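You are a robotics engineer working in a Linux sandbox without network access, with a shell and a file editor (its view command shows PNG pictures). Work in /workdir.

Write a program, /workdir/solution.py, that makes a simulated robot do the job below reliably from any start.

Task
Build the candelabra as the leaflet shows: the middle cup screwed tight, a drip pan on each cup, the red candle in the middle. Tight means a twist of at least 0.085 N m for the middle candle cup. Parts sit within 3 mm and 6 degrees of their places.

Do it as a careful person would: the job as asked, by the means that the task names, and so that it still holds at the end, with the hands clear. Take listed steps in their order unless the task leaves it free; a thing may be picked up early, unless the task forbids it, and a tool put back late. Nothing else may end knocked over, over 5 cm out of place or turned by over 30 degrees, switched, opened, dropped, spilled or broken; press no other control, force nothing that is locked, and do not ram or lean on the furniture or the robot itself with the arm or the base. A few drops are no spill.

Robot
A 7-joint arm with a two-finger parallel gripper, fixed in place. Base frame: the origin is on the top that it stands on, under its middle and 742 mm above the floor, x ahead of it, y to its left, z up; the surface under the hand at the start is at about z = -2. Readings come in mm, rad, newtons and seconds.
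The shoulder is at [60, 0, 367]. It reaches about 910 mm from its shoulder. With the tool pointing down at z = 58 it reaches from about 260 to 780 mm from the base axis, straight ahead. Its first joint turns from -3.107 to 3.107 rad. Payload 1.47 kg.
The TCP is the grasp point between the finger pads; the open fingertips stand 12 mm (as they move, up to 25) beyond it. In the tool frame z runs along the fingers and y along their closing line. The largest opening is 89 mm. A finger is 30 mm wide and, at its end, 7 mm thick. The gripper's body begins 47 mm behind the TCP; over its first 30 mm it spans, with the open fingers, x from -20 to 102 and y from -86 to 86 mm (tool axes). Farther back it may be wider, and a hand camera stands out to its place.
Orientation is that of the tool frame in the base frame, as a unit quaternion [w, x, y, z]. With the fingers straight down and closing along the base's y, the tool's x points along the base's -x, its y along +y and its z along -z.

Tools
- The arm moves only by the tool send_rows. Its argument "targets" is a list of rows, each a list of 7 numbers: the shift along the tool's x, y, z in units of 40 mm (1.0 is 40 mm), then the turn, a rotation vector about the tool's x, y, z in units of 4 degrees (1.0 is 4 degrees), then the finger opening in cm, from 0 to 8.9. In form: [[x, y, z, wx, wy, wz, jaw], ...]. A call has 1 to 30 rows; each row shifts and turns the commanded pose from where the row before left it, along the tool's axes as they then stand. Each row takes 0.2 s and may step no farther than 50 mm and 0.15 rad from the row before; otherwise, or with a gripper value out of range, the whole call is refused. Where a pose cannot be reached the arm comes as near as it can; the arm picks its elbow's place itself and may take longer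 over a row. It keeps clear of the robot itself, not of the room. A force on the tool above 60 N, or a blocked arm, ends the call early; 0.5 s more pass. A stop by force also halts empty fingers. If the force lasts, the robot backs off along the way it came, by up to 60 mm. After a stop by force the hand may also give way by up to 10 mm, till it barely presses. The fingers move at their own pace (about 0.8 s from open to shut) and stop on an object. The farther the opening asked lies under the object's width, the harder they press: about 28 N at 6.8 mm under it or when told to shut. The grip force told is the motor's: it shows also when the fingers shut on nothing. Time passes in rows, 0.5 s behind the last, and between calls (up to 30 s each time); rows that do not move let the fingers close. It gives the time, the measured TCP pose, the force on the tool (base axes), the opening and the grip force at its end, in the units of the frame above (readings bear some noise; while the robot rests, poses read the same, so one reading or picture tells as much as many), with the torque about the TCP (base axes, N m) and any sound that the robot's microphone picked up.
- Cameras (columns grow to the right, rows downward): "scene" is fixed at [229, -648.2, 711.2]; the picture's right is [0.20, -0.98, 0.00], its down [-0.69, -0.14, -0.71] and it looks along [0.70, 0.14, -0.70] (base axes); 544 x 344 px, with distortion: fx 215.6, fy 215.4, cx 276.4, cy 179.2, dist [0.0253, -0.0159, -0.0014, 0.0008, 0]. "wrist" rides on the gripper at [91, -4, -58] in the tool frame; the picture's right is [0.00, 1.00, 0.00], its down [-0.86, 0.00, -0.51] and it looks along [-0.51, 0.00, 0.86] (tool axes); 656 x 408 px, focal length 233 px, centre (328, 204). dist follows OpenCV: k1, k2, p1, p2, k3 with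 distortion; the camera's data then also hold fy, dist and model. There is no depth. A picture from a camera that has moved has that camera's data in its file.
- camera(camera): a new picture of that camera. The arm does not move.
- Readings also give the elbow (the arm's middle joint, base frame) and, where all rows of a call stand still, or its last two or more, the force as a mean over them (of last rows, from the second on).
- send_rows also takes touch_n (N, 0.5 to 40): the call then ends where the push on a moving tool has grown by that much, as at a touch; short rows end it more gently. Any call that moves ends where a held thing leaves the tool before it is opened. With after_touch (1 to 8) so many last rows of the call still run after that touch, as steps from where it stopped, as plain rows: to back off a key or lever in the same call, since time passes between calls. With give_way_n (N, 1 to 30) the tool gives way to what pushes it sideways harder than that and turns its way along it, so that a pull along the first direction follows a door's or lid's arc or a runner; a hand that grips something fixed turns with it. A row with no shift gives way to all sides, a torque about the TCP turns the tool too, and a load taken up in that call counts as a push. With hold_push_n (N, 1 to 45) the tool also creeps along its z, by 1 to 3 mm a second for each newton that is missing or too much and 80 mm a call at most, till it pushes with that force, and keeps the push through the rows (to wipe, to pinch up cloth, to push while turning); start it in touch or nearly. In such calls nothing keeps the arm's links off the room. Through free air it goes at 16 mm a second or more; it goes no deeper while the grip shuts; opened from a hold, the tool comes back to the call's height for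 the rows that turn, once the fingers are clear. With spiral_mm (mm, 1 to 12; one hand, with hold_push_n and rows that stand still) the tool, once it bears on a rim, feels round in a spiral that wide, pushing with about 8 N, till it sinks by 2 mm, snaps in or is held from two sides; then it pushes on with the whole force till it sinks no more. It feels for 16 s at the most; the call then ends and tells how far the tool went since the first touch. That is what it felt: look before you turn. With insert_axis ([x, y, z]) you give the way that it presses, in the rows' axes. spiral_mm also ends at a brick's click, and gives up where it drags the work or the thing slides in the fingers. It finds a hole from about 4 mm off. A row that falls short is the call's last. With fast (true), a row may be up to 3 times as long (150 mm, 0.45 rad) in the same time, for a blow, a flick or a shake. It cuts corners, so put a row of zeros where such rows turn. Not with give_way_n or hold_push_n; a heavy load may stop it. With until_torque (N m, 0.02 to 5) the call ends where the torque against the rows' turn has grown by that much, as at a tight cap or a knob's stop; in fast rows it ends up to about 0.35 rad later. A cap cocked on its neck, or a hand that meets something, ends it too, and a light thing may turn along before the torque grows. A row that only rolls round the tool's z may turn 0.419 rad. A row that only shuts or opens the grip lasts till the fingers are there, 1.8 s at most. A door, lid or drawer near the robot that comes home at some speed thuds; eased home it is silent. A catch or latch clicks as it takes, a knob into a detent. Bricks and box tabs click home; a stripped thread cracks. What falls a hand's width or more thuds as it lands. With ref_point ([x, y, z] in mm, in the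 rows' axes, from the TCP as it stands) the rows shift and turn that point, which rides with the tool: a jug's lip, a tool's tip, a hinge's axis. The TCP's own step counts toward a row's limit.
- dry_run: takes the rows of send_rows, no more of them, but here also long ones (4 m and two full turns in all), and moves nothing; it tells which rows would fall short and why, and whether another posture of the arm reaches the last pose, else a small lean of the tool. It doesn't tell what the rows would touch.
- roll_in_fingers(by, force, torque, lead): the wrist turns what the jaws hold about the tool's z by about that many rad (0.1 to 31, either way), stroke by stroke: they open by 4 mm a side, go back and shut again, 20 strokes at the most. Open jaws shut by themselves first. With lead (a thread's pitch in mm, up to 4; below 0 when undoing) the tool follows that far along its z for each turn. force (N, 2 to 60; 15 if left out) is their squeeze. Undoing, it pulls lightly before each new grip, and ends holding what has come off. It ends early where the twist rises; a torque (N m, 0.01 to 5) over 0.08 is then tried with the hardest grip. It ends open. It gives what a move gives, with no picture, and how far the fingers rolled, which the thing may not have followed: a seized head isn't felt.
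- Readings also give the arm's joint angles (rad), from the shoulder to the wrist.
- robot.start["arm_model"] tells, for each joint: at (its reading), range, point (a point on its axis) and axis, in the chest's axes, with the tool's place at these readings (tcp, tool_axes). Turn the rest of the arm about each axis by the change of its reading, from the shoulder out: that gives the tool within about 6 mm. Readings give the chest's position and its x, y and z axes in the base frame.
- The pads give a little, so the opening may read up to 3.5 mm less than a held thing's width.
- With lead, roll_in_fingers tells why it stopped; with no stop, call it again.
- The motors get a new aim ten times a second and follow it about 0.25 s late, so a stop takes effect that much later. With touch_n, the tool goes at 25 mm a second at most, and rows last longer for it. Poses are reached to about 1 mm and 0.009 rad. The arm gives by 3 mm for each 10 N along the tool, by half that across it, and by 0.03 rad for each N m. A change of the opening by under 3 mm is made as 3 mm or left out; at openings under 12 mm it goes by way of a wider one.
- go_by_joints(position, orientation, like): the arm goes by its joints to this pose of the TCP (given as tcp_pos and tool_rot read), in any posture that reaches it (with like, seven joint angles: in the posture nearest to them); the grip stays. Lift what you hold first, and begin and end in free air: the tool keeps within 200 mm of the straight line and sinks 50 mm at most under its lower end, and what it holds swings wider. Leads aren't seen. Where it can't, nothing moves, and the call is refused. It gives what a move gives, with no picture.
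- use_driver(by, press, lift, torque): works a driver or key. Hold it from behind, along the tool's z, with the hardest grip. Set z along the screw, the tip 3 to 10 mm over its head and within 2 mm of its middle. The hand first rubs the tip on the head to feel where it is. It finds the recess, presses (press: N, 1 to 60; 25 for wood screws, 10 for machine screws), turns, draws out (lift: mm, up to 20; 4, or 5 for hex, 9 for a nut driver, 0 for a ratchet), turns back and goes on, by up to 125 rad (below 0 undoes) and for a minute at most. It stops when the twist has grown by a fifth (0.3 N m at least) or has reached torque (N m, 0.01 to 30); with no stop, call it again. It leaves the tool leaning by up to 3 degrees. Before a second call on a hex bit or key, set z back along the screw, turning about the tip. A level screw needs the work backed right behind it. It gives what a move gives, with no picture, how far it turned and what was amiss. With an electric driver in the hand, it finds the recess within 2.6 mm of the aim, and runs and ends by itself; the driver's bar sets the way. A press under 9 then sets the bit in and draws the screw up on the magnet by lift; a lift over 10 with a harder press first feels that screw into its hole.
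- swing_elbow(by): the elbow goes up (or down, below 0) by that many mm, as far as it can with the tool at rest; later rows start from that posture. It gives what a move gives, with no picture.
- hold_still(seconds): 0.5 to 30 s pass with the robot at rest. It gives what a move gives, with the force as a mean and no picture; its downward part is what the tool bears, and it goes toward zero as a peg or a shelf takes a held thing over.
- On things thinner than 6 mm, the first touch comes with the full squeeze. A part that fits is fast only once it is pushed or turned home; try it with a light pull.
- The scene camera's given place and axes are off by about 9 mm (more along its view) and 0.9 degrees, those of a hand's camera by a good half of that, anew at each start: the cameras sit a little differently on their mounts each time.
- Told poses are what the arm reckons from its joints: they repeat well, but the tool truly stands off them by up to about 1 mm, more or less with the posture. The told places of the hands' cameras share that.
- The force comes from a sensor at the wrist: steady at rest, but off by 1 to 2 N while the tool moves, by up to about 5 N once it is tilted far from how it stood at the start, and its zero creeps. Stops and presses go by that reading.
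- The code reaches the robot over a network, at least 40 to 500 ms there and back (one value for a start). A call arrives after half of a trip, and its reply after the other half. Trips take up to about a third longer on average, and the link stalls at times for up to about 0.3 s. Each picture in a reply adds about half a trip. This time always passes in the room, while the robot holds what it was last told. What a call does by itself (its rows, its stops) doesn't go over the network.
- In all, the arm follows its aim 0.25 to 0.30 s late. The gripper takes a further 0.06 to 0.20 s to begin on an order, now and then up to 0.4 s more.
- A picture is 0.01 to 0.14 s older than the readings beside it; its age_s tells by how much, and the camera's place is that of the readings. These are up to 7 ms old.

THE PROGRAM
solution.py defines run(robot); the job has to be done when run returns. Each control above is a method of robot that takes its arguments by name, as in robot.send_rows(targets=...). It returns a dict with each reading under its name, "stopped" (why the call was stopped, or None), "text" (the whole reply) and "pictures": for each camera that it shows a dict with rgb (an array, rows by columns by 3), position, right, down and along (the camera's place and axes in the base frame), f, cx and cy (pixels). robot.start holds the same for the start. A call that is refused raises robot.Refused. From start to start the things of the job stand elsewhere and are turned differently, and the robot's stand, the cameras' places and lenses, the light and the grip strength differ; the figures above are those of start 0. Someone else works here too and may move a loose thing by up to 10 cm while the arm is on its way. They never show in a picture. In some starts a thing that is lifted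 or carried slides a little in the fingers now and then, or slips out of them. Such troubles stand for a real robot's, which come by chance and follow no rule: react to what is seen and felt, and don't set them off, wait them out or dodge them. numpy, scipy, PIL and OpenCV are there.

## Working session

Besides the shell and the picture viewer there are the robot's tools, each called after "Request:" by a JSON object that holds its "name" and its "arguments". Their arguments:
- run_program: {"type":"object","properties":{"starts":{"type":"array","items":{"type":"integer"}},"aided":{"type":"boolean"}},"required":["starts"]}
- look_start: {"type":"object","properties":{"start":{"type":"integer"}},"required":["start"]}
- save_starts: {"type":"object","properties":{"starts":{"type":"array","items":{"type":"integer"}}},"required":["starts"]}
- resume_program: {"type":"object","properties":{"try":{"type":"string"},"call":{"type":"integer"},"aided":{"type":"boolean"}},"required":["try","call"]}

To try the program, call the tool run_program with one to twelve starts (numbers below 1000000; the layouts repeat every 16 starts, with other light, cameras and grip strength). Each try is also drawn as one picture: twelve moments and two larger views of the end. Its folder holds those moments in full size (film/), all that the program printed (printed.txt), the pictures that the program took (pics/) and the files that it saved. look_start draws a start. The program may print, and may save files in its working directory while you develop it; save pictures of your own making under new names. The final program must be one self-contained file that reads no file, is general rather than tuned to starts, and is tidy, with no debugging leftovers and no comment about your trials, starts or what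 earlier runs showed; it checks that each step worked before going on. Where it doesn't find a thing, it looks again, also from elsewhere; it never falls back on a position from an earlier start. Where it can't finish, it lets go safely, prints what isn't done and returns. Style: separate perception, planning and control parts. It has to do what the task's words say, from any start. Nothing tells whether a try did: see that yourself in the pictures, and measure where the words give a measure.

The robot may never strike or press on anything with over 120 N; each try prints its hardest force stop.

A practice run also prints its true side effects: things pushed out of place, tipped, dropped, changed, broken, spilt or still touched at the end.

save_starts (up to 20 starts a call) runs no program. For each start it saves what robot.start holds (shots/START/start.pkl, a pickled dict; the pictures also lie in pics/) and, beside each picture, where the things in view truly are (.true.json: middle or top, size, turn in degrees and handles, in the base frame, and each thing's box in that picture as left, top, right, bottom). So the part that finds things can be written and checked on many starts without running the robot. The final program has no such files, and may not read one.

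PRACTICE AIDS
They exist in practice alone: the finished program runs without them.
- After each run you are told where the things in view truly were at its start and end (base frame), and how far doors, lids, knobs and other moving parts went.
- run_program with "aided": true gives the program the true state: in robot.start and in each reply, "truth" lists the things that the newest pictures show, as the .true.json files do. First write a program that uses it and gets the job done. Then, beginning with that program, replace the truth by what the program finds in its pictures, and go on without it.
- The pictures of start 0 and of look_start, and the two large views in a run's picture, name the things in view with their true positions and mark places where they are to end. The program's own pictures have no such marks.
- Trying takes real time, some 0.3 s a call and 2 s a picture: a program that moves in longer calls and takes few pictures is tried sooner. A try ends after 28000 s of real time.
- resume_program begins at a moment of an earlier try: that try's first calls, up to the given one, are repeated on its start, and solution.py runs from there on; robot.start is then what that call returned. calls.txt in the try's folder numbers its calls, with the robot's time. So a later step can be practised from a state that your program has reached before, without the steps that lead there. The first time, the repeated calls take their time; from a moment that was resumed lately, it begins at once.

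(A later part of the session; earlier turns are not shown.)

```bash
cd /workdir && cat src/30_view.py src/32_calibration.py
```

```text
# =====================================================================================
# Perception
# =====================================================================================

class View:
    """A picture of the wrist camera, and where the camera and the hand stood."""

    def __init__(self, picture, joints, opening):
        self.rgb, self.focal = picture["rgb"], picture["f"]
        self.centre = np.array([picture["cx"], picture["cy"]]) - 0.5
        self.told = axes_frame(picture["down"], picture["along"], picture["position"])
        self.joints, self.opening = joints, opening
        self.camera = self.tool = self.held = None
        self.table_colour = np.array([190.0, 175.0, 150.0])

    @property
    def eye(self):
        return self.camera[:3, 3]

    @cached_property
    def hand(self):
        return [fingers_at(self.tool, self.opening)]

    def project(self, points):
        local = (points - self.eye) @ self.camera[:3, :3]
        return self.centre + self.focal * local[..., :2] / np.maximum(local[..., 2:], 1.0)

    def directions(self, pixels):
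        """The rays through the pixels, in the camera's axes."""
        return unit(np.insert((pixels - self.centre) / self.focal, 2, 1.0, axis=-1))

    def frames(self, pixels, border=3):
        return (abs(pixels - self.centre) < self.centre - border).all(-1)

    def millimetres_per_pixel(self, point):
        return max(dot(point - self.eye, self.camera[:3, 2]), 40) / self.focal

    def hidden(self, points, bodies, depth=0.3):
        rays, lengths = unit(self.eye - points), norm(self.eye - points, axis=1)
        result = np.zeros(len(points), bool)
        for body in bodies:
            result |= body.crossed(points, rays, 0.5 + 3 * max(-depth, 0), lengths, depth)
        return result

    def uncovered(self, bodies):
        """An image that is 1 where neither the hand nor these bodies show."""
        mask = np.ones(self.rgb.shape[:2], np.uint8)
        for body in [*self.hand, *bodies]:
            for solid in body.shape.solids:
                points = body.point(apply(solid.pose, solid.surface(20)))
                points = points[dot(points - self.eye, self.camera[:3, 2]) > 15]
                if len(points):
                    cv2.fillConvexPoly(mask, cv2.convexHull(self.project(points).astype(np.int32)), 0)
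        mask[[0, -1]] = mask[:, [0, -1]] = 0
        return cv2.erode(mask, np.ones((7, 7), np.uint8))

    @cached_property
    def clear(self):
        return self.uncovered([])

    @cached_property
    def image(self):
        return cv2.GaussianBlur(self.rgb.astype(np.float32), (0, 0), 0.7)

    @cached_property
    def features(self):
        """The rays to distinctive spots, and how each spot looks."""
        sift = cv2.SIFT_create(1200, contrastThreshold=0.02, enable_precise_upscale=True)
        spots, looks = sift.detectAndCompute(cv2.cvtColor(self.rgb, cv2.COLOR_RGB2GRAY), self.clear)
        if not spots:
            return (), ()
        return self.directions(np.array([spot.pt for spot in spots])), unit(np.sqrt(looks)).astype(np.float32)

    def set_table_colour(self, colour):
        self.table_colour = colour
        vars(self).pop("colours", None)

    @cached_property
    def colours(self):
        """How well each pixel fits DARK, WARM, GREEN and RED, judged against the table's colour."""
        level = np.log((self.image + 8) / (self.table_colour + 8).astype(np.float32))
        warmth, redness = level[..., 0] - level[..., 2], level[..., 0] - level[..., 1]
        light = np.maximum(self.image[..., 0], self.image[..., 1])
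        shade = light / np.percentile(light[::4, ::4], 80)
        red = ramp(redness, 0.3, 0.55) * ramp(redness - 0.5 * warmth, 0.0, 0.15)
        green = ramp(-redness, 0.04, 0.13) * ramp(0.5 * warmth - redness, 0.05, 0.15)
        warm = ramp(warmth + 0.5 * redness, 0.14, 0.65)
        dark = ramp(shade, 0.68, 0.48) * ramp(warmth, 0.35, 0.15) * (1 - green)
        return cv2.merge([channel.astype(np.float32) for channel in (dark, warm, green, red)])

    def colour_at(self, pixels, colour):
        values = sample(self.colours, pixels)
        index = np.broadcast_to(np.minimum(colour, RED), values.shape[:-1])
        return np.take_along_axis(values, index[..., None], -1)[..., 0]


def sample(image, pixels):
    """The image interpolated at any array of pixel positions."""
    flat = pixels.reshape(-1, 2).astype(np.float32)
    count = len(flat)
    flat = np.concatenate([flat, np.zeros((256 - count % 256, 2), np.float32)]).reshape(-1, 256, 2)
    values = cv2.remap(image, flat.clip(-9, 9999), None, cv2.INTER_LINEAR, borderMode=cv2.BORDER_REPLICATE)
    return values.reshape(-1, *image.shape[2:])[:count].reshape(pixels.shape[:-1] + image.shape[2:])


class Outline:
    """The edges of a body that one view should show."""

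    def __init__(self, view, body, others, spacing=2.0):
        size = view.millimetres_per_pixel(body.middle)
        columns = body.edges(view.eye, max(spacing * size, body.radius / 40))
        keep = view.frames(view.project(columns[0]))
        keep[keep] = ~view.hidden(columns[0][keep], [body])
        keep[keep] = ~view.hidden(columns[0][keep], [*others, *view.hand], -size)
        self.view = view
        self.points, tangents, outward, self.contour, self.colour = (c[keep] for c in columns)
        self.pixels = view.project(self.points)
        across = unit(view.project(self.points + 0.1 * tangents) - self.pixels)[:, ::-1] * [1, -1]
        outside = dot(across, view.project(self.points + 0.1 * outward) - self.pixels) > 0
        self.normals = np.where(outside[:, None], across, -across)

    def match(self, reach):
        """Looks across each edge for its like in the picture: offsets (pixels) and their weights."""
        steps = np.arange(-reach - 2, reach + 2.01, 0.5)
        pixels = self.pixels[:, None] + steps[:, None] * self.normals[:, None]
        profile = sample(self.view.image, pixels)
        contrast = norm(profile[:, 4:-2] - profile[:, 2:-4], axis=-1)
        left, middle, right = contrast[:, :-2], contrast[:, 1:-1], contrast[:, 2:]
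        strength = middle / np.sqrt(profile[:, 4:-4].mean(-1) + 20)
        fits = self.view.colour_at(pixels, self.colour[:, None])
        inner, outer = fits[:, :-8], fits[:, 8:]
        coloured = (self.contour & (self.colour != PLAIN))[:, None]
        likely = np.where(coloured, 0.15 + 0.15 * inner + 0.7 * np.maximum(inner - outer, 0), 0.5)
        peaks = (middle >= left) & (middle > right)
        score = peaks * strength * likely * np.exp(-0.5 * (steps[4:-4] / reach) ** 2)
        best = np.arange(len(score)), score.argmax(1)
        curve = np.minimum(left[best] - 2 * middle[best] + right[best], -1e-6)
        offsets = steps[4:-4][best[1]] + np.clip(0.25 * (left[best] - right[best]) / curve, -0.3, 0.3)
        return offsets, peaks[best] * ramp(strength[best], 0.4, 1.6) * likely[best]

    def slopes(self, pivot):
        """How the edges move across themselves with a shift, a turn about the pivot and a growth."""
        camera = self.view.camera[:3, :3]
        local = (self.points - self.view.eye) @ camera
        depthwise = -dot(self.normals, local[:, :2]) / local[:, 2]
        pull = (np.c_[self.normals, depthwise] * self.view.focal / local[:, 2:]) @ camera.T
        levers = self.points - pivot
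        return np.c_[pull, np.cross(levers, pull), dot(levers, pull)]


def leeway(position, rotation, scale=0.0, axes=np.eye(3)):
    """How far a fit may go: deviations in mm, in degrees (along and about the axes) and in scale."""
    spreads = np.r_[np.broadcast_to(position, 3), rad(np.broadcast_to(rotation, 3)), scale] + 1e-5
    basis = np.eye(7)
    basis[:3, :3] = basis[3:6, 3:6] = axes
    return basis @ np.diag(spreads ** -2.0) @ basis.T


EDGE_NOISE = 1.2


def fit(body, views, prior, others=(), reaches=(6, 3, 1.5), pivot=None):
    """Moves a body until its edges lie on the edges in the views."""
    pivot = body.middle if pivot is None else pivot
    total = np.zeros(7)
    for reach in reaches if views else ():
        outlines = [Outline(view, body, others) for view in views]
        slopes = np.vstack([o.slopes(pivot) for o in outlines])
        offsets, weights = joined([o.match(reach) for o in outlines])
        if reach > 3:
            weights = weights * np.concatenate([o.contour for o in outlines])
        step = np.zeros(7)
        for tolerance in np.geomspace(reach, max(reach / 4, 0.45), 8):
            trust = weights / (1 + ((offsets - slopes @ step) / tolerance) ** 2) ** 2 / EDGE_NOISE ** 2
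            weighted = slopes.T * trust
            step = np.linalg.solve(weighted @ slopes + prior, weighted @ offsets - prior @ total)
        total += step
        pose = shift(step[6] * (body.position - pivot)) @ body.pose
        body = Body(body.shape, shift(step[:3]) @ turned_about(pose, step[3:6], pivot), body.scale * (1 + step[6]))
        pivot = pivot + step[:3]
    return body


class Agreement:
    """How far the views bear out a body's edges, in place and in colour."""

    def __init__(self, body, views, others=(), tolerance=1.0):
        self.borne = self.seen = 0.0
        for view in views:
            outline = Outline(view, body, others)
            offsets, weights = outline.match(2 * tolerance)
            inside = view.colour_at(outline.pixels - 2 * outline.normals, outline.colour)
            inside = np.where(outline.colour == PLAIN, 1, ramp(inside, -0.08, 0.3))
            value = np.where(outline.contour, 1.0, 0.4)
            self.borne += (value * inside * ramp(weights, 0, 0.2) * np.exp(-0.5 * (offsets / tolerance) ** 2)).sum()
            self.seen += value.sum()
        self.share = self.borne / (self.seen + 5)
        self.evidence = self.borne - 0.6 * self.seen
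def told_tool(reading):
    w, x, y, z = reading["tool_rot"]
    return frame(Rotation.from_quat([x, y, z, w]).as_matrix(), reading["tcp_pos"])


def matched_features(views, tolerance=np.inf):
    """Features that look alike in two views, of those whose sight lines meet to within so many pixels.

    Returns both views' numbers and both rays in camera axes.
    """
    groups = []
    for (i, a), (j, b) in itertools.combinations(enumerate(views), 2):
        (rays_a, looks_a), (rays_b, looks_b) = a.features, b.features
        if min(len(rays_a), len(rays_b)) < 3:
            continue
        planes = unit(np.cross(b.eye - a.eye, rays_a @ a.camera[:3, :3].T)) @ b.camera[:3, :3]
        apart = abs(planes.astype(np.float32) @ rays_b.T.astype(np.float32)) > tolerance / a.focal
        unlike = 1 - looks_a @ looks_b.T + apart
        best, second = np.partition(unlike, 1, axis=1)[:, :2].T
        keep = best < np.minimum(0.45 * second, 0.16)
        groups.append((np.full(keep.sum(), i), np.full(keep.sum(), j), rays_a[keep], rays_b[unlike[keep].argmin(1)]))
    return joined(groups)


class Calibration:
    """How the wrist camera truly sits on the hand, and how far the joints' zeros are off."""

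    SPREADS = np.r_[[6.0] * 3, [0.01] * 3, [0.002] * 5]

    def __init__(self, kinematics):
        self.kinematics = kinematics
        self.errors = np.zeros(11)
        self.told_mounts = []

    def correction(self, joints):
        """What takes told poses to true ones, for a stack of postures."""
        true = self.kinematics.forward(joints + np.r_[0, self.errors[6:], 0])
        return true @ inverse(self.kinematics.forward(joints))

    @property
    def seating(self):
        return shift(self.errors[:3]) @ turn(self.errors[3:6])

    @property
    def told_mount(self):
        mean = np.mean(self.told_mounts, 0)
        return axes_frame(*mean[:3, 1:].T)

    @property
    def mount(self):
        return self.told_mount @ self.seating

    def place(self, view):
        nominal = self.correction(view.joints[None])[0] @ view.told
        view.camera, view.tool = nominal @ self.seating, nominal @ inverse(self.told_mount)
        vars(view).pop("hand", None)

    def sight_lines(self, views, matches):
        cameras = self.correction(np.array([v.joints for v in views])) @ [v.told for v in views] @ self.seating
        a, b, rays_a, rays_b = matches
        return (cameras[a, :3, 3], np.einsum("nij,nj->ni", cameras[a, :3, :3], rays_a),
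                cameras[b, :3, 3], np.einsum("nij,nj->ni", cameras[b, :3, :3], rays_b))

    def misses(self, views, matches):
        """By how many pixels the two sight lines of each feature miss each other."""
        eye_a, a, eye_b, b = self.sight_lines(views, matches)
        plane_a, plane_b = np.cross(eye_a - eye_b, a), np.cross(eye_a - eye_b, b)
        return views[0].focal * dot(plane_a, b) / np.sqrt(dot(plane_a, plane_a) + dot(plane_b, plane_b) + 1)

    def tcp_by_fingers(self, views, reaches):
        """Where the outlines of the open fingers put the TCP, in the camera's frame."""
        fixed = [copy.copy(view) for view in views if view.opening > WIDE_OPEN - 0.5]
        for view in fixed:
            view.camera, view.hand = self.mount, []
        fingers = fit(fingers_at(np.eye(4), WIDE_OPEN), fixed, leeway(10, 0), reaches=reaches)
        return apply(inverse(self.mount), fingers.position)

    def solve(self, views):
        def residuals(scaled, matches, tcp):
            self.errors = scaled * self.SPREADS
            misses = self.misses(views, matches)
            tempered = np.sign(misses) * np.sqrt(np.log1p((misses / 0.5) ** 2))
            return np.r_[tempered, scaled, apply(self.mount, tcp) / 0.03]

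        features = matched_features(views)
        for tolerance, reaches in ((10, (24, 16, 10, 6, 3, 1.5)), (2.5, (6, 3, 1.5, 1.5))):
            near = abs(self.misses(views, features)) < tolerance
            evidence = [column[near] for column in features], self.tcp_by_fingers(views, reaches)
            self.errors = self.SPREADS * optimize.least_squares(residuals, self.errors / self.SPREADS, args=evidence).x
        for view in views:
            self.place(view)

    def feature_points(self, views):
        """The features that the views share, as points in space."""
        eye_a, a, eye_b, b = self.sight_lines(views, matched_features(views, 1.2))
        cosine = dot(a, b)
        depth = dot(eye_b - eye_a, a - cosine[:, None] * b) / (1 - cosine ** 2 + 1e-9)
        return (eye_a + depth[:, None] * a)[(cosine < np.cos(0.15)) & (depth > 60)]
```

```bash
cd /workdir && cat src/34_search.py src/36_scene.py
```

```text
class Volume:
    """The colours on which the views agree, at the points of a grid over the table."""

    def __init__(self, views, centre, half, heights, cell, screens=(), picture=lambda view: view.colours):
        across = np.arange(-half, half + 1, cell)
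        self.cell = cell
        self.points = grid(centre[0] + across, centre[1] + across, heights).reshape(len(across), len(across), -1, 3)
        flat = self.points.reshape(-1, 3)
        moments = np.zeros((3, len(flat), picture(views[0]).shape[2]), np.float32)
        count = np.zeros(len(flat))
        for view in views:
            pixels = view.project(flat)
            seen = np.flatnonzero(sample(view.uncovered(screens), pixels))
            values = sample(picture(view), pixels[seen])
            weight = (400 / np.maximum(norm(flat[seen] - view.eye, axis=1, keepdims=True), 300)) ** 3
            count[seen] += 1
            for power in range(3):
                moments[power, seen] += weight * values ** power
        mean, mean_square = moments[1:] / (moments[0] + 1e-6) * (count >= 2)[:, None]
        shape = self.points.shape[:3] + (-1,)
        self.mean = mean.reshape(shape)
        self.agreed = np.maximum(mean - 0.7 * np.sqrt(np.maximum(mean_square - mean ** 2, 0)), 0).reshape(shape)

    def blobs(self, values, inner, outer):
        """How much the values stand out from those round them, at these two sizes."""
        near, far = (ndimage.gaussian_filter(values, (s / self.cell, s / self.cell, 0), mode="nearest")
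                     for s in (inner, outer))
        return near - far

    def peaks(self, values, least, apart):
        """The points where the values peak, the highest first."""
        top, level = values.max(2), values.argmax(2)
        rows, columns = np.nonzero((top > least) & (top == ndimage.maximum_filter(top, int(2 * apart / self.cell) | 1)))
        order = np.argsort(-top[rows, columns])
        return self.points[rows, columns, level[rows, columns]][order]


def best_views(views, point, count, screens=()):
    """Near views that show the point from different sides."""
    usable = [v for v in views if v.frames(v.project(point), 12) and not v.hidden(point[None], [*screens, *v.hand], -3)[0]]
    chosen = []

    def merit(view):
        novelty = min([0.6] + [angle_between(view.eye - point, other.eye - point) for other in chosen])
        return np.sqrt(novelty + 0.02) / norm(view.eye - point)

    while usable and len(chosen) < count:
        chosen.append(max(usable, key=merit))
        usable.remove(chosen[-1])
    return chosen


def likeliest(bodies, views, others, least):
    """The body with the most evidence in the views, if they bear out enough of it."""
    judged = [(Agreement(body, views, others), body) for body in bodies]
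    judged = [(agreement.evidence, body) for agreement, body in judged if agreement.share > least]
    return max(judged, key=lambda pair: pair[0])[1] if judged else None


def leaflet_faces(pose, across, views):
    """Each view's picture of a leaflet's face at this pose, and where the view shows that face."""
    points = apply(pose, across[:, None, None] * Y + np.arange(25, 240, 2.5)[:, None] * (Z - LEAFLET_LEAN * X))
    for view in views:
        pixels = view.project(points)
        seen = (dot(unit(view.eye - points), pose[:3, 0] + LEAFLET_LEAN * Z) > 0.25) & (sample(view.clear, pixels) > 0)
        if seen.any():
            yield np.log(sample(view.image, pixels)[..., 2] + 20), seen


def print_agreement(pose, views):
    """From 0 to 1: how well the views agree on the print of a leaflet at this pose."""
    total = energy = count = 0
    for light, seen in leaflet_faces(pose, np.arange(-200, 201, 2.5), views):
        detail = seen * np.tanh(20 * (cv2.GaussianBlur(light, (0, 0), 1) - cv2.GaussianBlur(light, (0, 0), 3)))
        total, energy, count = total + detail, energy + detail ** 2, count + seen
    return np.sum(total ** 2 - energy) / (np.sum((count - 1) * energy) + 500)


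def leaflet_between_sides(pose, views):
    """The leaflet in this plane, sized and centred by its two side edges."""
    across = np.arange(-450, 451, 2.5)
    steps, count = 0, 50
    for light, seen in leaflet_faces(pose, across, views):
        steps = steps + abs((seen * np.tanh(30 * np.gradient(light, axis=0))).sum(1))
        count = count + seen.sum(1)
    sides = ndimage.gaussian_filter1d(steps / count, 1)
    widths = across - across[:, None]
    merit = np.where(abs(widths / LEAFLET_WIDTH - 1.05) < 0.15, sides + sides[:, None] + 0.001 * widths, 0)
    left, right = np.unravel_index(merit.argmax(), merit.shape)
    return Body(LEAFLET, pose @ shift((across[left] + across[right]) / 2 * Y), (widths[left, right] + 12) / LEAFLET_WIDTH)


def find_leaflets(points, views):
    """The leaflets, as sloping planes among the features that stand above the table."""
    points = points[(points[:, 2] > 30) & (points[:, 2] < LEAFLET_TOP) & (norm(points, axis=1) < 1200)]
    points = points[np.unique((points // 6).astype(int), axis=0, return_index=True)[1]]
    yaws = rad(np.arange(0, 360, 0.5))
    leaflets = []
    while len(points) > 8:
        offsets = (heading(yaws) + LEAFLET_LEAN * Z) @ points.T
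        votes = np.array([np.bincount((row + 1500.5).astype(int), minlength=3000) for row in offsets], np.float32)
        best, cell = np.unravel_index(cv2.GaussianBlur(votes, (13, 1), 2).argmax(), votes.shape)
        on_plane = abs(offsets[best] - cell + 1500) < 5
        if on_plane.sum() < 8:
            break
        along = np.median(dot(points[on_plane], heading(yaws[best] + np.pi / 2)))
        pose = turn(yaws[best] * Z) @ shift([cell - 1500, along, 0])
        points = points[~on_plane]
        if print_agreement(pose, views) > 0.33:
            for nudge in (turn(0.02 * Z), shift(2 * X), turn(0.01 * Z), shift(X), turn(0.005 * Z)):
                pose = max((pose, pose @ nudge, pose @ inverse(nudge)), key=lambda p: print_agreement(p, views))
            if print_agreement(pose, views) > 0.5:
                leaflets.append(leaflet_between_sides(pose, views))
                points = points[leaflets[-1].distance(points) > 25]
    return leaflets


def dark_discs(views, centre, half, height, screens):
    """Places on the table that are dark over about the foot's width, and not beyond."""
    volume = Volume(views, centre, half, [height + FOOT_TOP], 5, screens)
    radius = 5 * norm(grid(*[np.arange(-17, 18)] * 2), axis=1).reshape(35, 35)
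    inner, ring = radius < 55, (radius > 70) & (radius < 85)
    response = cv2.filter2D(volume.mean[:, :, 0, DARK], -1, inner / inner.sum() - ring / ring.sum())
    return volume.peaks(response[..., None], 0.3, 50)[:4] - FOOT_TOP * Z


def find_foot(views, screens):
    """The foot, and with it the table's height and the kit's scale."""
    for spot in dark_discs(views, (400, 0), 750, 0, screens):
        near = best_views(views, spot + 60 * Z, 6, screens)
        foot = fit(Body(FOOT, shift(spot)), near, leeway(15, 0, 0.1), screens, (10, 6, 4, 2, 1.5))
        if len(near) > 1 and abs(foot.position[2]) < 25 and 0.8 < foot.scale < 1.3:
            if Agreement(foot, near, screens).share > 0.55:
                return foot
    return None


def refine_foot(foot, views):
    """The foot with the turn of its square stem, from close views."""
    foot = fit(foot, views, leeway(3, 0, 0.02))
    stem = Shape("stem", FOOT.solids[1:])
    tries = [fit(Body(stem, foot.pose @ turn(rad(yaw) * Z), foot.scale), views, leeway((0.3, 0.3, 0), (0, 0, 20)),
                 reaches=(3, 2, 1.5, 1.5)) for yaw in range(0, 90, 15)]
    stem = max(tries, key=lambda body: Agreement(body, views, tolerance=0.5).share)
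    return fit(foot.at(stem.pose), views, leeway(1, (0, 0, 2), 0.01), reaches=(1.5, 1.5))


def table_colour_round(foot, views):
    ring = foot.point(90 * heading(np.linspace(0, 2 * np.pi, 60)))
    return np.median(np.vstack([sample(view.image, view.project(ring))[sample(view.clear, view.project(ring)) > 0]
                                for view in views]), 0)


def find_rack(views, foot, screens):
    """The wooden rack, by its row of dark holes."""
    holes = foot.scale * RACK_HOLES
    volume = Volume(views, foot.position, 400, [foot.position[2] + holes[0, 2]], 2.5, screens, lambda v: v.image)
    pits = np.clip(volume.blobs(-np.log(volume.mean[..., 0] + 20), 2.5, 5)[..., 0], -0.1, 0.1).astype(np.float32)
    yaws = rad(np.arange(0, 180, 2))
    rows = np.zeros(pits.shape + (len(yaws),), np.float32)
    for (index, yaw), place in itertools.product(enumerate(yaws), range(-3, 4)):
        step = np.round(place * holes[2, 1] * heading(yaw + np.pi / 2)[:2] / volume.cell).astype(int)
        moved = np.roll(pits, step, (0, 1))
        rows[..., index] += moved if place % 2 else -abs(moved)
    racks = []
    for spot in volume.peaks(rows.max(2, keepdims=True), 0.1, 15)[:5]:
        row, column, _ = np.round((spot - volume.points[0, 0, 0]) / volume.cell).astype(int)
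        for yaw in yaws[rows[row, column].argmax()] + np.array([0, np.pi]):
            rack = Body(RACK, shift([*spot[:2], foot.position[2]]) @ turn(yaw * Z), foot.scale)
            racks.append(fit(rack, best_views(views, spot, 4, screens), leeway((5, 5, 0), (0, 0, 3)), screens, (3, 1.5)))
    return likeliest(racks, views, screens, 0.3)


class Identifier:
    """Works out which part, lying how, makes a coloured spot."""

    def __init__(self, views, foot, screens):
        self.views, self.screens = views, screens
        self.table, self.scale = foot.position[2], foot.scale
        self.masks = {view: view.uncovered([foot, *screens]) for view in views}
        self.random = np.random.default_rng(0)

    def colour_scores(self, shape, poses, views):
        """For each pose: how well the pictures' colours suit the shape there, and it keeps above the table."""
        scores, lowest = [], np.inf
        for solid in (s for s in shape.solids if s.colour is not None):
            points = solid.surface(4.0)
            points = points[np.linspace(0, len(points) - 1, 41).astype(int)]
            points = apply_each(poses, self.scale * apply(solid.pose, points))
            lowest = np.minimum(lowest, points[..., 2].min(1))
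            for view in views:
                pixels = view.project(points)
                scores.append(np.where(sample(self.masks[view], pixels), view.colour_at(pixels, solid.colour), 0.4).mean(1))
        return np.mean(scores, 0) - 0.02 * np.maximum(self.table - 2 - lowest, 0)

    def climb(self, shape, poses, spot, views, freedom):
        """The best of the poses after some random improvement, and its score."""
        poses = poses[np.argsort(-self.colour_scores(shape, poses, views))[:6]]
        for size in (1, 1, 0.5, 0.5):
            steps = self.random.normal(size=(2, 20 * len(poses), 3)) * size
            steps[:, :len(poses)] = 0
            moves = shift(spot + steps[0] * [3, 3, 3 * freedom]) @ turn(0.1 * steps[1] * [freedom, freedom, 1])
            tries = moves @ shift(-spot) @ np.tile(poses, (20, 1, 1))
            scores = self.colour_scores(shape, tries, views).reshape(20, -1)
            poses = tries.reshape(20, -1, 4, 4)[scores.argmax(0), np.arange(len(poses))]
        return poses[scores.max(0).argmax()], scores.max()

    def guesses(self, shape, spot, views, unusual):
        """Bodies to start fitting from: in the shape's rests, or else in any pose at all."""
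        first = shape.solids[0]
        anchor = shift(-self.scale * apply(first.pose, (first.low + first.high) / 2))
        if unusual:
            rotations = Rotation.random(2500 if shape is ARM else 200, random_state=self.random)
            families = np.split(shift(spot) @ frame(rotations.as_matrix()) @ anchor, 2)
        else:
            families = []
            for rest in shape.rests:
                lift = self.table - Body(shape, rest @ anchor, self.scale).surface[:, 2].min()
                if abs(lift + 8 - spot[2]) < 20 + shape.height / 2:
                    yaws = turn(np.outer(rad(np.arange(0, 360, 1.5)), Z))
                    offsets = self.random.uniform(-1, 1, (len(yaws), 3)) * [1, 1, 0] * max(2 * first.high[0] - 24, 4)
                    families.append(shift([*spot[:2], lift] + offsets) @ yaws @ rest @ anchor)
        for family in families:
            pose, score = self.climb(shape, family, spot, views, float(unusual))
            body = Body(shape, pose, self.scale)
            yield score, body
            if shape is not ARM and (unusual or abs(body.axis[2]) < 0.9):
                yield score, body.at(turned_about(pose, np.pi * (pose[:3, 0] if unusual else Z), body.middle))

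    def supported(self, body, others):
        lowest = body.surface[:, 2].min() - self.table
        return lowest > -5 and min([lowest - 3] + [other.distance(body.surface).min() for other in others]) < 5

    def identify(self, spot, shapes, others):
        views = best_views(self.views, spot, 4, self.screens)
        if len(views) < 2:
            return None
        others = [*self.screens, *(b for b in others if norm(b.middle - spot) < b.radius + 120)]
        least = 0.55 if shapes[0] in CANDLES else 0.65
        judged = []
        for unusual, enough in ((False, least + 0.12), (True, least)):
            guesses = [guess for shape in shapes for guess in self.guesses(shape, spot, views[:3], unusual)]
            bar = max([0.3] + [0.6 * score for score, _ in guesses])
            for body in (body for score, body in guesses if score > bar):
                around = list(others)
                if body.shape in CANDLES and body.axis[2] > 0.97:
                    around.append(Body(SLEEVE, shift([*body.position[:2], self.table]), self.scale))
                prior = leeway(5, 10) if unusual or body.shape is ARM else leeway((5, 5, 3), (2, 2, 15))
                for reaches in ((5, 3.5), (2.5, 1.5)):
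                    body = fit(turned_to_sockets(body, views) if body.shape is HUB else body, views, prior, around, reaches)
                agreement = Agreement(body, views, around)
                if agreement.share > least and self.supported(body, others):
                    judged.append(((agreement.share - least + 0.05 * (1 - unusual)) * agreement.seen, agreement.share, body))
            _, share, body = max(judged, key=lambda entry: entry[0], default=(0, 0, None))
            if share > enough:
                return body
        return None


def turned_to_sockets(hub, views):
    """The hub turned about its axis so that its sockets lie on the dark spots of its top."""
    poses = hub.pose @ turn(np.outer(rad(np.arange(-45, 45, 2)), Z))
    sockets = apply_each(poses, hub.scale * np.vstack([apply(s, grid([-2, 2], [-2, 2], [0])) for s in SOCKETS]))
    light = sum(np.log(sample(view.image, view.project(sockets))[..., 0] + 10).mean(1) for view in views)
    return hub.at(poses[light.argmin()])


def coloured_spots(views, centre, half, foot, screens):
    """Places where something of a part's size and colour is, each with the parts that it could be."""
    volume = Volume(views, centre, half, foot.position[2] + np.arange(8, 110, 8), 5, screens)
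    for colour, shapes in ((GREEN, [GREEN_CANDLE]), (RED, [RED_CANDLE]), (WARM, [HUB, COLUMN, COLLAR, PAN, CUP, ARM])):
        for spot in volume.peaks(volume.blobs(volume.agreed[..., colour], 10, 25), 0.09, 20)[:30]:
            yield spot, shapes


def find_block(candles, views, foot, screens):
    """The block in which these upright candles stand."""
    blocks = []
    feet = np.array([[*candle.middle[:2], foot.position[2]] for candle in candles])
    for a, b in itertools.combinations(feet, 2):
        for hole in BLOCK_HOLES:
            block = Body(BLOCK, shift(a) @ turn(yaw_of(b - a) * Z) @ shift(-foot.scale * hole[0] * X), foot.scale)
            filled = (cKDTree(block.point(BLOCK_HOLES)).query(feet)[0] < 9).sum()
            blocks.append((filled + norm(b - a) / 1000, block))
    most = max([2] + [filled for filled, _ in blocks])
    return likeliest([block for filled, block in blocks if filled == most], views, [*screens, *candles], 0)


class Clutter:
    """Whatever else stands on the table, as a cloud of points."""

    def __init__(self, points):
        self.tree = cKDTree(points)
        self.middle = points.mean(0)
        self.radius = norm(points - self.middle, axis=1).max() + 8

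    def distance(self, points):
        return self.tree.query(points, distance_upper_bound=50)[0] - 8


def find_clutter(views, foot, screens, known):
    """The strongly coloured things that are no parts of the kit."""
    volume = Volume(views, foot.position, 650, foot.position[2] + np.arange(10, 101, 10), 10, screens)
    solid = volume.agreed[..., WARM:].max(-1) > 0.55
    points = volume.points[solid]
    solid[solid] = cKDTree(np.vstack([body.surface[:, :2] for body in known])).query(points[:, :2])[0] > 15
    labels, count = ndimage.label(solid, np.ones((3, 3, 3)))
    clouds = (volume.points[labels == label + 1] for label in range(count))
    return [Clutter(cloud) for cloud in clouds if len(cloud) > 60]
class Scene:
    """What is known about the things on the table."""

    def __init__(self):
        self.screens, self.clutter, self.loose = [STAND], [], []
        self.foot = self.rack = self.block = self.tabletop = None
        self.mounted = {}

    @property
    def table(self):
        return self.foot.position[2] if self.foot else 0.0

    @property
    def work(self):
        """The candelabra as far as it is built."""
        return compound("candelabra", [self.foot, *self.mounted.values()], self.foot.pose)

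    def bodies(self, without=()):
        known = [*self.screens, self.foot, self.rack, self.block, *self.mounted.values(), *self.loose]
        return [body for body in known if body and body not in without]

    def obstacles(self, without=()):
        return self.bodies(without) + self.clutter

    def near(self, point, without=()):
        """The bodies that may hide something at this point."""
        return [body for body in self.bodies(without) if norm(body.middle - point) < body.radius + 130]

    def seat_pose(self, seat):
        carrier = self.mounted.get(seat.carrier, self.foot)
        return carrier.pose @ frame(seat.place[:3, :3], self.foot.scale * seat.place[:3, 3])

    def missing(self):
        """The shapes of which fewer lie about than are still needed."""
        needed = Counter(seat.shape for seat in SEATS if seat not in self.mounted)
        return list(needed - Counter(body.shape for body in self.loose))

    def move_work(self, pose):
        change = pose @ inverse(self.foot.pose)
        self.foot = self.foot.at(pose)
        self.mounted = {seat: body.at(change @ body.pose) for seat, body in self.mounted.items()}

    def follow_work(self, views, held=()):
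        """Takes up a small shift of the candelabra; false if it is no longer where it was."""
        others = [*self.near(self.foot.middle, [self.foot, *self.mounted.values()]), *held]
        turning = 3 if len(self.mounted) > 1 else 0.3
        work = fit(self.work, views, leeway((3, 3, 0), (0, 0, turning)), others, (5, 2.5, 1.5), self.foot.position)
        agreement = Agreement(work, views, others, 1.5)
        if agreement.share > 0.5:
            self.move_work(work.pose)
        return agreement.share > 0.5 or agreement.seen < 30

    def find_work(self, views):
        """Finds the candelabra again after it was moved."""
        work, tries = self.work, []
        for spot in dark_discs(views, self.foot.position, 260, self.table, self.screens):
            near = best_views(views, spot + 60 * Z, 3, self.screens)
            for yaw in rad(np.arange(0, 360, 15 if len(self.mounted) > 1 else 360)):
                guess = work.at(frame(work.pose[:3, :3], spot) @ turn(yaw * Z))
                tries.append(fit(guess, near, leeway((10, 10, 0), (0, 0, 10)), self.screens, (8, 4, 2, 1.5), spot))
        work = likeliest(tries, views, self.screens, 0.5)
        if work:
            self.move_work(work.pose)
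        return work is not None

    def refitted(self, body, views, prior):
        """The body as these views show it; None if it is not there."""
        others = self.near(body.middle, [body])
        fitted = fit(body, views, prior, others, (6, 3, 1.5, 1.5))
        return fitted if Agreement(fitted, views, others, 1.3).share > 0.55 else None

    def forget_moved(self, views):
        """Forgets the loose parts that these views show to be gone; returns them."""
        gone = []
        for body in self.loose:
            close = [v for v in views if v.frames(v.project(body.middle), 15) and norm(v.eye - body.middle) < 380]
            agreement = Agreement(body, close, self.near(body.middle, [body]), 2.0)
            if agreement.seen > 40 and agreement.share < 0.4:
                gone.append(body)
        self.loose = [body for body in self.loose if body not in gone]
        return gone

    def search(self, views, centre, half):
        """Adds the missing parts that the views show; returns the spots that stay unexplained."""
        identifier = Identifier(views, self.foot, self.screens)
        unexplained = []
        for spot, shapes in coloured_spots(views, centre, half, self.foot, self.screens):
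            if set(shapes) & set(self.missing()) and not self.explains(spot):
                body = identifier.identify(spot, shapes, self.bodies(self.screens))
                if body and not self.explains(body.middle):
                    self.loose.append(body)
                else:
                    unexplained.append(spot)
        standing = [body for body in self.loose if body.shape in CANDLES and body.axis[2] > 0.97]
        if not self.block or sum(self.block.distance(candle.position[None])[0] > 0 for candle in standing) > 1:
            self.block = find_block(standing, views, self.foot, self.screens) or self.block
        return [spot for spot in unexplained if not self.explains(spot)]

    def explains(self, spot):
        column = spot - np.outer([0, 10, 20], Z)
        return any(body.distance(column).min() < 12 for body in [*self.loose, *self.mounted.values()])
```

```bash
cd /workdir && cat dev/tools.py dev/data.py dev/base.py dev/t3.py dev/t7.py dev/build.sh; cat solution.py | tail -40
```

```text
import sys,os,time;sys.path.insert(0,'/workdir/dev')
os.environ['OPENBLAS_NUM_THREADS']='1'
from data import *
from lib import *
import lib
np.set_printoptions(suppress=True,linewidth=170,precision=2)
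def start(s): return pickle.load(open(f'/workdir/shots/{s%16}/start.pkl','rb'))
def rawviews(s,L=None):
    L=L or load(s);cal=Calibration(Kinematics(start(s)));V=[]
    for l in L:
        if 'wrist' not in l[2]['pictures']: continue
        v=View(l[2]['pictures']['wrist'],np.array(l[1]['joint angles']),l[1]['gripper_width']);v.tag=l[0];v.truth=l[2].get('truth')
        cal.told_mounts.append(inverse(told_tool(l[1]))@v.told);V.append(v)
    for v in V: cal.place(v)
    return V,cal
def views(s,L=None):
    V,cal=rawviews(s,L);c=pickle.load(open('/workdir/dev/cal.pkl','rb'))[s];cal.errors=c['errors']
    for v in V: cal.place(v);v.set_table_colour(c['colour'])
    return V
def overlay(v,b,size=440,others=(),half=None,gamma=.8,flip=False):
    bs=b if isinstance(b,list) else [b]
    O=[Outline(v,b,others) for b in bs];px=np.vstack([o.pixels for o in O])
    if not len(px): return np.zeros((size,size,3),np.uint8)
    c=(px.min(0)+px.max(0))/2;h=half or np.ptp(px,axis=0).max()/2+5;k=size/2/h*(-1 if flip else 1)
    im=cv2.warpAffine((255*(v.rgb[:,:,::-1]/255.)**gamma).astype(np.uint8),np.c_[np.eye(2)*k,size/2-k*c],(size,size),flags=cv2.INTER_CUBIC)
    for o in O:
        for p,ct in zip(o.pixels,o.contour): cv2.circle(im,tuple((((p-c)*k+size/2)*16).astype(int)),16,(0,255,0) if ct else (255,255,0),-1,cv2.LINE_AA,4)
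    return im
def whole(v,bs,k=1):
    im=cv2.resize(v.rgb[:,:,::-1],None,fx=k,fy=k,interpolation=cv2.INTER_CUBIC)
    for b in bs:
        if all(s.colour is None for s in b.shape.solids):
            sh=Shape('x',[s.placed(np.eye(4)) for s in b.shape.solids])
            for s in sh.solids: s.colour=PLAIN
            b=Body(sh,b.pose,b.scale)
        o=Outline(v,b,())
        for p in o.pixels: im[int((p[1]+.5)*k),int((p[0]+.5)*k)]=(255,0,0)
    return im
def sheet(ims,n,name='a'):
    ims=list(ims)
    while len(ims)%n: ims.append(ims[0]*0)
    cv2.imwrite(f'/workdir/dev/{name}.png',np.vstack([np.hstack(ims[i:i+n]) for i in range(0,len(ims),n)]))
def pmap(f,xs):
    import multiprocessing as mp
    with mp.Pool(2) as p: return p.map(f,xs,1)
import pickle,glob,numpy as np
def load(s):
    f=glob.glob(f'/workdir/runs/00[78]_start{s}/log.pkl')
    return pickle.load(open(f[0],'rb')) if f else None
def truth(L):
    T={}
    for l in L:
        for t in l[2].get('truth',[]): T.setdefault((t['name'],tuple(t['centre'])),t)
    return list(T.values())
STARTS=[s for s in range(16) if s!=7]
import numpy as np, pickle, os, time
from scipy.spatial.transform import Rotation as Rot
def quat_to_R(q): return Rot.from_quat([q[1],q[2],q[3],q[0]]).as_matrix()
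def R_to_quat(R):
    q=Rot.from_matrix(R).as_quat(); return [float(q[3]),float(q[0]),float(q[1]),float(q[2])]
def unit(v): v=np.asarray(v,float); return v/np.linalg.norm(v)
def Rz(a): return Rot.from_rotvec([0,0,a]).as_matrix()
DOWN=np.diag([-1.,1,-1])
class H:
    def __init__(s,robot):
        s.r=robot; s.take(robot.start); s.jaw=8.9; s.log=[]
        w=robot.start['pictures']['wrist'] if 'wrist' in robot.start.get('pictures',{}) else robot.camera(camera='wrist')['pictures']['wrist']
        s.cp=s.R.T@(w['position']-s.p); s.cR=s.R.T@np.array([w['right'],w['down'],w['along']]).T
    def take(s,o):
        s.o=o
        if 'tcp_pos' in o: s.p=np.array(o['tcp_pos'],float); s.R=quat_to_R(o['tool_rot'])
        return o
    def move(s,p,R=None,jaw=None,step=45,**k):
        if R is None: R=s.R
        if jaw is not None: s.jaw=jaw
        p=np.array(p,float); w=Rot.from_matrix(s.R.T@R).as_rotvec()
        n=int(max(1,np.ceil(np.linalg.norm(p-s.p)/step),np.ceil(np.linalg.norm(w)/0.14)))
        rows=[];Rc=s.R
        for i in range(n):
            rows.append([*(Rc.T@(p-s.p)/n/40),*(np.degrees(w)/n/4),s.jaw]); Rc=Rc@Rot.from_rotvec(w/n).as_matrix()
        rows=[[float(x) for x in r] for r in rows]
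        for i in range(0,n,30):
            o=s.take(s.r.send_rows(targets=rows[i:i+30],**k))
            if o['stopped']: print('STOP',o['stopped']); break
        return o
    def go(s,p,R,like=None):
        k={} if like is None else {'like':list(map(float,like))}
        return s.take(s.r.go_by_joints(position=list(map(float,p)),orientation=R_to_quat(R),**k))
    def campose(s,eye,target,up=(0,0,1)):
        a=unit(np.array(target)-eye); r=unit(np.cross(a,up)); d=np.cross(a,r)
        R=np.array([r,d,a]).T@s.cR.T
        return np.array(eye)-R@s.cp,R
    def shot(s,tag='',cam='wrist'):
        o=s.r.camera(camera=cam); s.log.append((tag,dict(s.o,pictures=None),o)); return o
    def save(s): pickle.dump(s.log,open('log.pkl','wb'))
from tools import *
def one(s):
    t0=time.time();V,cal=rawviews(s)
    cal.solve(V[:11]);lf=find_leaflets(cal.feature_points(V[:11]),V[:11]);f=find_foot(V[:11],lf+[STAND]);col=table_colour_round(f,V[:11]);cal.solve(V);t1=time.time()
    for v in V: v.set_table_colour(col)
    T=[t for t in truth(load(s)) if 'foot' in t['name']][0];tp=[*T['centre'][:2],T['foot_top_z'][0]];ts=(T['size'][0]+T['size'][2])/253.3
    g=refine_foot(f,V[11:] if s not in(11,13) else V[:12]);t2=time.time()
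    r=find_rack(V[:12],g,lf+[STAND])
    print(s,np.array([l.scale for l in lf]),round(ts,2),(g.position-tp).round(1),round(g.scale/ts,3),round(np.degrees(wrap(yaw_of(g.pose[:3,0])-rad(T['yaw']),np.pi/2)),1),'rack',r and round(Agreement(r,V[:12],lf).share,2),'t',round(t1-t0),round(t2-t1),round(time.time()-t2),flush=True)
    v=best_views(V[:11],lf[0].point([20,0,100]) if lf else g.middle,1,lf)[0]
    return dict(errors=cal.errors,colour=col,foot=(g.pose,g.scale),leaf=[(l.pose,l.scale) for l in lf],rack=r and r.pose),whole(v,lf+[g]+([r] if r else []))
R=pmap(one,STARTS);pickle.dump({s:r[0] for s,r in zip(STARTS,R)},open('cal.pkl','wb'));sheet([r[1] for r in R],3)
from tools import *
C=pickle.load(open('cal.pkl','rb'))
NM={'wooden column':'column','brass hub':'hub','candle arm':'arm','flanged wooden collar':'collar','middle candle cup':'middle cup'}
def one(s):
    t0=time.time();V=views(s)[:11];c=C[s];foot=Body(FOOT,*c['foot']);sc=[Body(LEAFLET,*p) for p in c['leaf']]+[STAND];rack=Body(RACK,c['rack'],foot.scale)
    foot=foot.at(shift(-1.5*Z)@foot.pose)
    S=Scene();S.foot=foot;S.screens=sc;S.rack=rack;un=S.search(V,foot.position,480);found=S.loose
    cl=find_clutter(V,foot,sc,S.bodies(sc));print('clutter',[(c.middle.round().tolist(),c.tree.n) for c in cl],S.block and S.block.position.round()) if len(sys.argv)>1 else 0
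    T=[t for t in truth(load(s)[:11]) if 'foot' not in t['name']];bad=[]
    for t in T:
        b=min(found,key=lambda b:norm(b.middle-t['centre']));d=norm(b.middle-t['centre'])
        if d>4 or b.shape.name!=NM.get(t['name'],t['name']) or abs(np.degrees(angle_between(b.axis,Z))-t['tilt'])>8: bad.append((t['name'],t['centre'],t['tilt'])+((b.shape.name,round(d),round(float(b.axis[2]),1)) if d<40 else ('none',round(min(norm(np.array(un)-t['centre'],axis=1))) if un else 0)))
    print(s,[sum(b.shape is x for b in found) for x in (COLUMN,HUB,ARM,COLLAR,CUP,PAN,*CANDLES)],'un',len(un),round(time.time()-t0),bad[:2],flush=True)
    return [(b.shape.name,b.pose) for b in found],S.block and S.block.pose,[c.tree.data for c in cl]
S=[int(a) for a in sys.argv[1:]] or STARTS
R=pmap(one,S)
if S==STARTS: pickle.dump(dict(zip(S,R)),open('parts.pkl','wb'))
#!/bin/bash
# usage: build.sh out [extra files]
out=$1; shift
cd /workdir; python3 - "$out" src/*.py "$@" <<'P'
import sys
open(sys.argv[1],'w').write('\n\n'.join(open(f).read() for f in sys.argv[2:]).replace('"""\n\n\nimport','"""\nimport'))
P
            rows.append([*(Rc.T@(p-s.p)/n/40),*(np.degrees(w)/n/4),s.jaw]); Rc=Rc@Rot.from_rotvec(w/n).as_matrix()
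        rows=[[float(x) for x in r] for r in rows]
        for i in range(0,n,30):
            o=s.take(s.r.send_rows(targets=rows[i:i+30],**k))
            if o['stopped']: print('STOP',o['stopped']); break
        return o
    def go(s,p,R,like=None):
        k={} if like is None else {'like':list(map(float,like))}
        return s.take(s.r.go_by_joints(position=list(map(float,p)),orientation=R_to_quat(R),**k))
    def campose(s,eye,target,up=(0,0,1)):
        a=unit(np.array(target)-eye); r=unit(np.cross(a,up)); d=np.cross(a,r)
        R=np.array([r,d,a]).T@s.cR.T
        return np.array(eye)-R@s.cp,R
    def shot(s,tag='',cam='wrist'):
        o=s.r.camera(camera=cam); s.log.append((tag,dict(s.o,pictures=None),o)); return o
    def save(s): pickle.dump(s.log,open('log.pkl','wb'))
def run(robot):
    h=H(robot)
    T={}
    for t in robot.start['truth']: T.setdefault(t['name'],[]).append(t)
    def view(tag,target,az,el,dist):
        az,el=np.radians(az),np.radians(el)
        eye=np.array(target)+dist*np.array([np.cos(az)*np.cos(el),np.sin(az)*np.cos(el),np.sin(el)])
        p,R=h.campose(eye,target,up=(0,0,-1))
        try:
            h.move([h.p[0],h.p[1],max(h.p[2],240)])
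            a=np.arctan2(p[1],p[0]-60)
            h.go([p[0],p[1],max(p[2],240)],R,like=[a,0,0,2,0,1,0]); h.move(p,R,touch_n=8); h.take(robot.hold_still(seconds=.5))
        except robot.Refused as e: print(tag,e); return
        h.shot(tag)
    for az,el,d in ((0,25,125),(-40,45,125),(180,80,130)): view('column',[407,-6,20],az,el,d)
    for az,el,d in ((180,25,125),(-90,45,125),(180,80,130)): view('collar',[557,-158,14],az,el,d)
    for az,el,d in ((71,22,125),(71,45,125),(161,50,135),(161,85,135),(-19,60,135)): view('arm',[587,-344,30],az,el,d)
    for az,el,d in ((150,28,125),(100,50,125),(180,80,125)): view('pan',[604,148,6],az,el,d)
    for az,el,d in ((100,30,125),(100,55,125),(100,80,125)): view('hub',[649,40,14],az,el,d)
    for az,el,d in ((110,28,125),(180,50,125),(180,80,125),(-70,30,125)): view('cup',[494,233,13],az,el,d)
    for az,el,d in ((45,20,160),(45,50,150),(0,40,170),(90,60,170)): view('candle',[280,137,65],az,el,d)
    for az,el,d in ((140,35,220),(140,75,220),(220,35,220),(60,40,220)): view('rack',[730,-150,20],az,el,d)
    for az,el,d in ((180,30,180),(100,45,150)): view('foot',[558,-4,90],az,el,d)
    h.save()
```

View /workdir/start0/pics/000_scene.png

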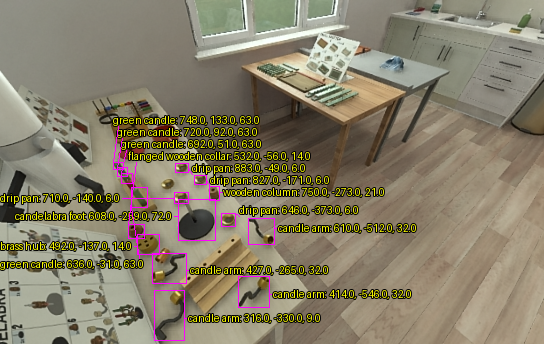

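```bash
cd /workdir/dev && cat shapefit.py | head -60; cat sf2.py | head -40
```

```text
import sys;sys.path.insert(0,'/workdir/dev')
from tools import *
from scipy.spatial import cKDTree
def strip(line,t):
    line=np.array(line,float);d=unit(np.diff(line,axis=0));n=d[:,::-1]*[1,-1]
    a,b=np.vstack([n[:1],n]),np.vstack([n,n[-1:]]);m=(a+b)/(1+dot(a,b))[:,None]*t/2
    return np.vstack([line+m,(line-m)[::-1]])
sq=lambda h:[(-h,-h),(h,-h),(h,h),(-h,h)]
circ=lambda r:r*heading(np.arange(10)*np.pi/5)[:,:2]
def column(p):
    a,b,c,d,e,f,h,r=p
    return Shape('column',[Lathe([(r,0),(a,0),(a,b),(c,d),(e,f),(e,h-f),(c,h-d),(a,h-b),(a,h),(r,h)],WARM)])
def collar(p):
    a,b,c,d,e,f,h,r=p
    return Shape('collar',[Lathe([(r,0),(a,0),(a,b),(c,b),(d,e),(f,h),(r,h)],WARM)])
def pan(p):
    a,h,c,d,e,a0=p
    return Shape('pan',[Lathe([(14.5,0),(a0,0),(a,h),(c,h),(d,e),(d,e-2),(14.5,e-2)],WARM)])
def cup(p):
    a,b,c,d,h,r=p
    return Shape('cup',[Lathe([(0,11),(3.4,11),(3.4,0),(a,0),(a,b),(c,d),(c,h),(r,h),(r,17),(0,17)],WARM)])
def hub(p):
    r,h,o,a,b=p
    return Shape('hub',[Lathe([(0,0),(r,0),(r,h),(0,h)],WARM)],[Mark(sq(b),PLAIN,shift(h*Z))]+[Mark(sq(a),PLAIN,shift(h*Z+o*heading(np.pi/2*i))) for i in range(4)])
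def arm(p):
    t,w,z0,x1,x2,z2,x3,z3,x4,z4,x5,z5,x6,z6,xc,zb,rb,zs,rc,zt,ri=p
    return Shape('arm',[Prism(strip([(0,0),(0,z0),(x1,z0),(x2,z2),(x3,z3),(x4,z4),(x5,z5),(x6,z6),(xc,zb+1)],t),w,DARK),Lathe([(0,zb),(rb,zb),(rc,zs),(rc,zt),(ri,zt),(ri,zt-18),(0,zt-18)],WARM,shift(xc*X))])
def candle(p):
    r,a,b,h=p
    return Shape('candle',[Lathe([(0,0),(r,0),(r,a),(b,h),(0,h)],GREEN)])
def foot(p):
    a,r,b,w,h,rs,ht=p
    return Shape('foot',[Lathe([(0,0),(60,0),(60,a),(r,b),(0,b)],DARK),box((-w,-w,3),(w,w,h),PLAIN),Lathe([(0,h-1),(rs,h-1),(rs,ht-1.6),(rs-1.4,ht),(0,ht)],PLAIN)])
def rack(p):
    l,a,b,t,w,h,c,d,e,sp=p
    return Shape('rack',[Prism([(a,0),(b,0),(b,t),(d,t),(d,e),(c,e),(c,t),(w,t),(w,h),(-w,h),(-w,t),(a,t)],l,PLAIN)],[Mark(circ(4.8),PLAIN,shift([0,sp*(i-1.5),h])) for i in range(4)])
def block(p):
    l,w,h=p
    return Shape('block',[box((-l,-w,0),(l,w,h),PLAIN)])
def shapefit(make,p0,insts,sig=1.5,reaches=(5,3,2,1.5,1.5)):
    """insts: list of [pose,scale,views,prior,others]"""
    p0=np.array(p0,float);p=p0.copy();n=len(p);tot=np.zeros(n+7*len(insts))
    import scipy.linalg
    P=scipy.linalg.block_diag(np.eye(n)/sig**2,*[i[3] for i in insts])
    for reach in reaches:
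        J=[];r=[];w=[]
        sh=make(p);pert=[make(p+.02*e) for e in np.eye(n)]
        for k,(pose,s,V,prior,oth) in enumerate(insts):
            b=Body(sh,pose,s)
            for v in V:
                o=Outline(v,b,oth+v.fingers)
                if not len(o.points):continue
                off,wt=o.match(reach);j=np.zeros((len(off),len(tot)));j[:,n+7*k:n+7*k+7]=sl=o.slopes(b.position)
                sp=max(2*v.millimetres_per_pixel(b.middle),b.radius/40)
                for i,q in enumerate(pert):
                    pts=Body(q,pose,s).edges(v.eye,sp)[0];d,ix=cKDTree(pts).query(o.points)
                    j[:,i]=dot(pts[ix]-o.points,sl[:,:3])/.02*(d<.1)
                J.append(j);r.append(off);w.append(wt)
        J=np.vstack(J);r=np.concatenate(r);w=np.concatenate(w);st=np.zeros(len(tot))
        for tol in np.geomspace(reach,max(reach/4,.5),8):
from shapefit import *
L=pickle.load(open('runs/009_start12/log.pkl','rb'));V=views(12,L);V0=views(12);V1=views(12,pickle.load(open('runs/004_start12/log.pkl','rb')))
for v in V+V0+V1: v.table_colour=np.array([185,160,138.])
g=lambda t:[v for v in V+V1 if v.tag==t];s=1.007;out=[]
up=leeway((3,3,0),(0,0,5))
def do(make,p,pose,VV,prior=up,oth=[],show=(0,1),**k):
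    b=shapefit(make,p,[[pose,s,VV,prior,oth]],**k)[0]
    for i in show: out.append(overlay(VV[i],b,380,oth,flip=True))
    return b
def column(p):
    a,b,c,d,e,f,h,r,k=p
    return Shape('column',[Lathe([(r,k),(r+k,0),(a,0),(a,b),(c,d),(e,f),(e,h-f),(c,h-d),(a,h-b),(a,h),(r+k,h),(r,h-k)],WARM)])
def pan(p):
    a,h,c,d,e,b,a0=p
    return Shape('pan',[Lathe([(14.5,0),(a0,0),(a,b),(a,h),(c,h),(d,e),(d,4.4),(14.5,4.4)],WARM)])
def arm(p):
    t,w,z0,x1,x2,z2,x3,z3,x4,z4,x5,z5,x6,z6,xc,zb,rb,zs,rc,zt,ri,k,dp=p
    S=strip([(-k,z0),(x1,z0),(x2,z2),(x3,z3),(x4,z4),(x5,z5),(x6,z6),(xc,zb+1)],t)
    S=np.vstack([S[1:],[(-k,1),(1-k,0),(k-1,0),(k,1),(k,z0-t/2)]])
    arm.S=S
    return Shape('arm',[Prism(S,w,DARK),Lathe([(0,zb),(rb,zb),(rc,zs),(rc,zt),(ri,zt),(10.6,zt-2),(10.6,zt-dp),(0,zt-dp)],WARM,shift(xc*X))])
def foot(p):
    b,w,h,rs,ht=p
    return Shape('foot',[Lathe([(0,0),(60,0),(60,b-1.2),(58.8,b),(0,b)],DARK),box((-w,-w,3),(w,w,h),PLAIN),Lathe([(0,h-1),(rs,h-1),(rs,ht-1.6),(rs-1.4,ht),(0,ht)],PLAIN)])
do(column,[16.3,4.8,14,7.8,17.1,15.6,41.5,5.8,1.3],shift([407,-6,-.85]),g('column'),show=(1,))
do(pan,[22.7,14.5,21.7,11.6,7.5,5,17],shift([604,148,-.85]),g('pan'))
do(arm,[6.86, 7.53, 30, 19.27, 29.03, 23.19, 37.44, 12.01, 50.29, 7.37, 63.08, 12.43, 71.6, 23.93, 73.28, 36.23, 11.74, 39.72, 13.65, 59.41, 11.56,3.75,18],shift([587,-344,30])@turn(rad(161)*Z)@turn(rad(52)*Y)@shift([-41.6,0,-30]),g('arm'),leeway(3,5),show=(0,2));print(arm.S.round(1).tolist())
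Tb=shift([280,137,-.85])@turn(rad(-44.3)*Z)
b=do(block,[113,22,22],Tb,g('candle')+g('column')+V0[:3],leeway(0,0),sig=8,reaches=(6,5,3,2),show=(2,))
do(candle,[10,94,1.5,102],shift([280,137,3.6]),g('candle'),leeway((3,3,0),1),[b],show=(0,1,))
insts=[];fi=[]
def finger(p):
    a,t,b,c,e,y0=p
    return Shape('finger',[box((-a,2,-41),(a,t,e),DARK),box((-b,y0,-40),(b,2.5,e-c),DARK),box((-6.5,6,-48),(6.5,14,-12),None),FINGER.solids[3]])
for st in STARTS:
    VV=views(st);f=[t for t in VV[12].truth if 'foot' in t['name']][0]
    if st in(11,13):continue
    insts.append([shift([*f['centre'][:2],f['foot_top_z'][0]])@turn(rad(f['yaw'])*Z),(f['size'][0]+f['size'][2])/253.3,VV[11:],leeway(3,(0,0,5),.01),[]]);fi.append(f)
B=shapefit(foot,[5.8,3.86,120.7,3.1,133],insts,reaches=(3,2,1.5))
for b,f in zip(B,fi): print((b.position-[*f['centre'][:2],f['foot_top_z'][0]]).round(1),round(b.scale*120-f['size'][0],1),round(np.degrees(wrap(yaw_of(b.pose[:3,0])-rad(f['yaw']))),1),end=' | ')
```

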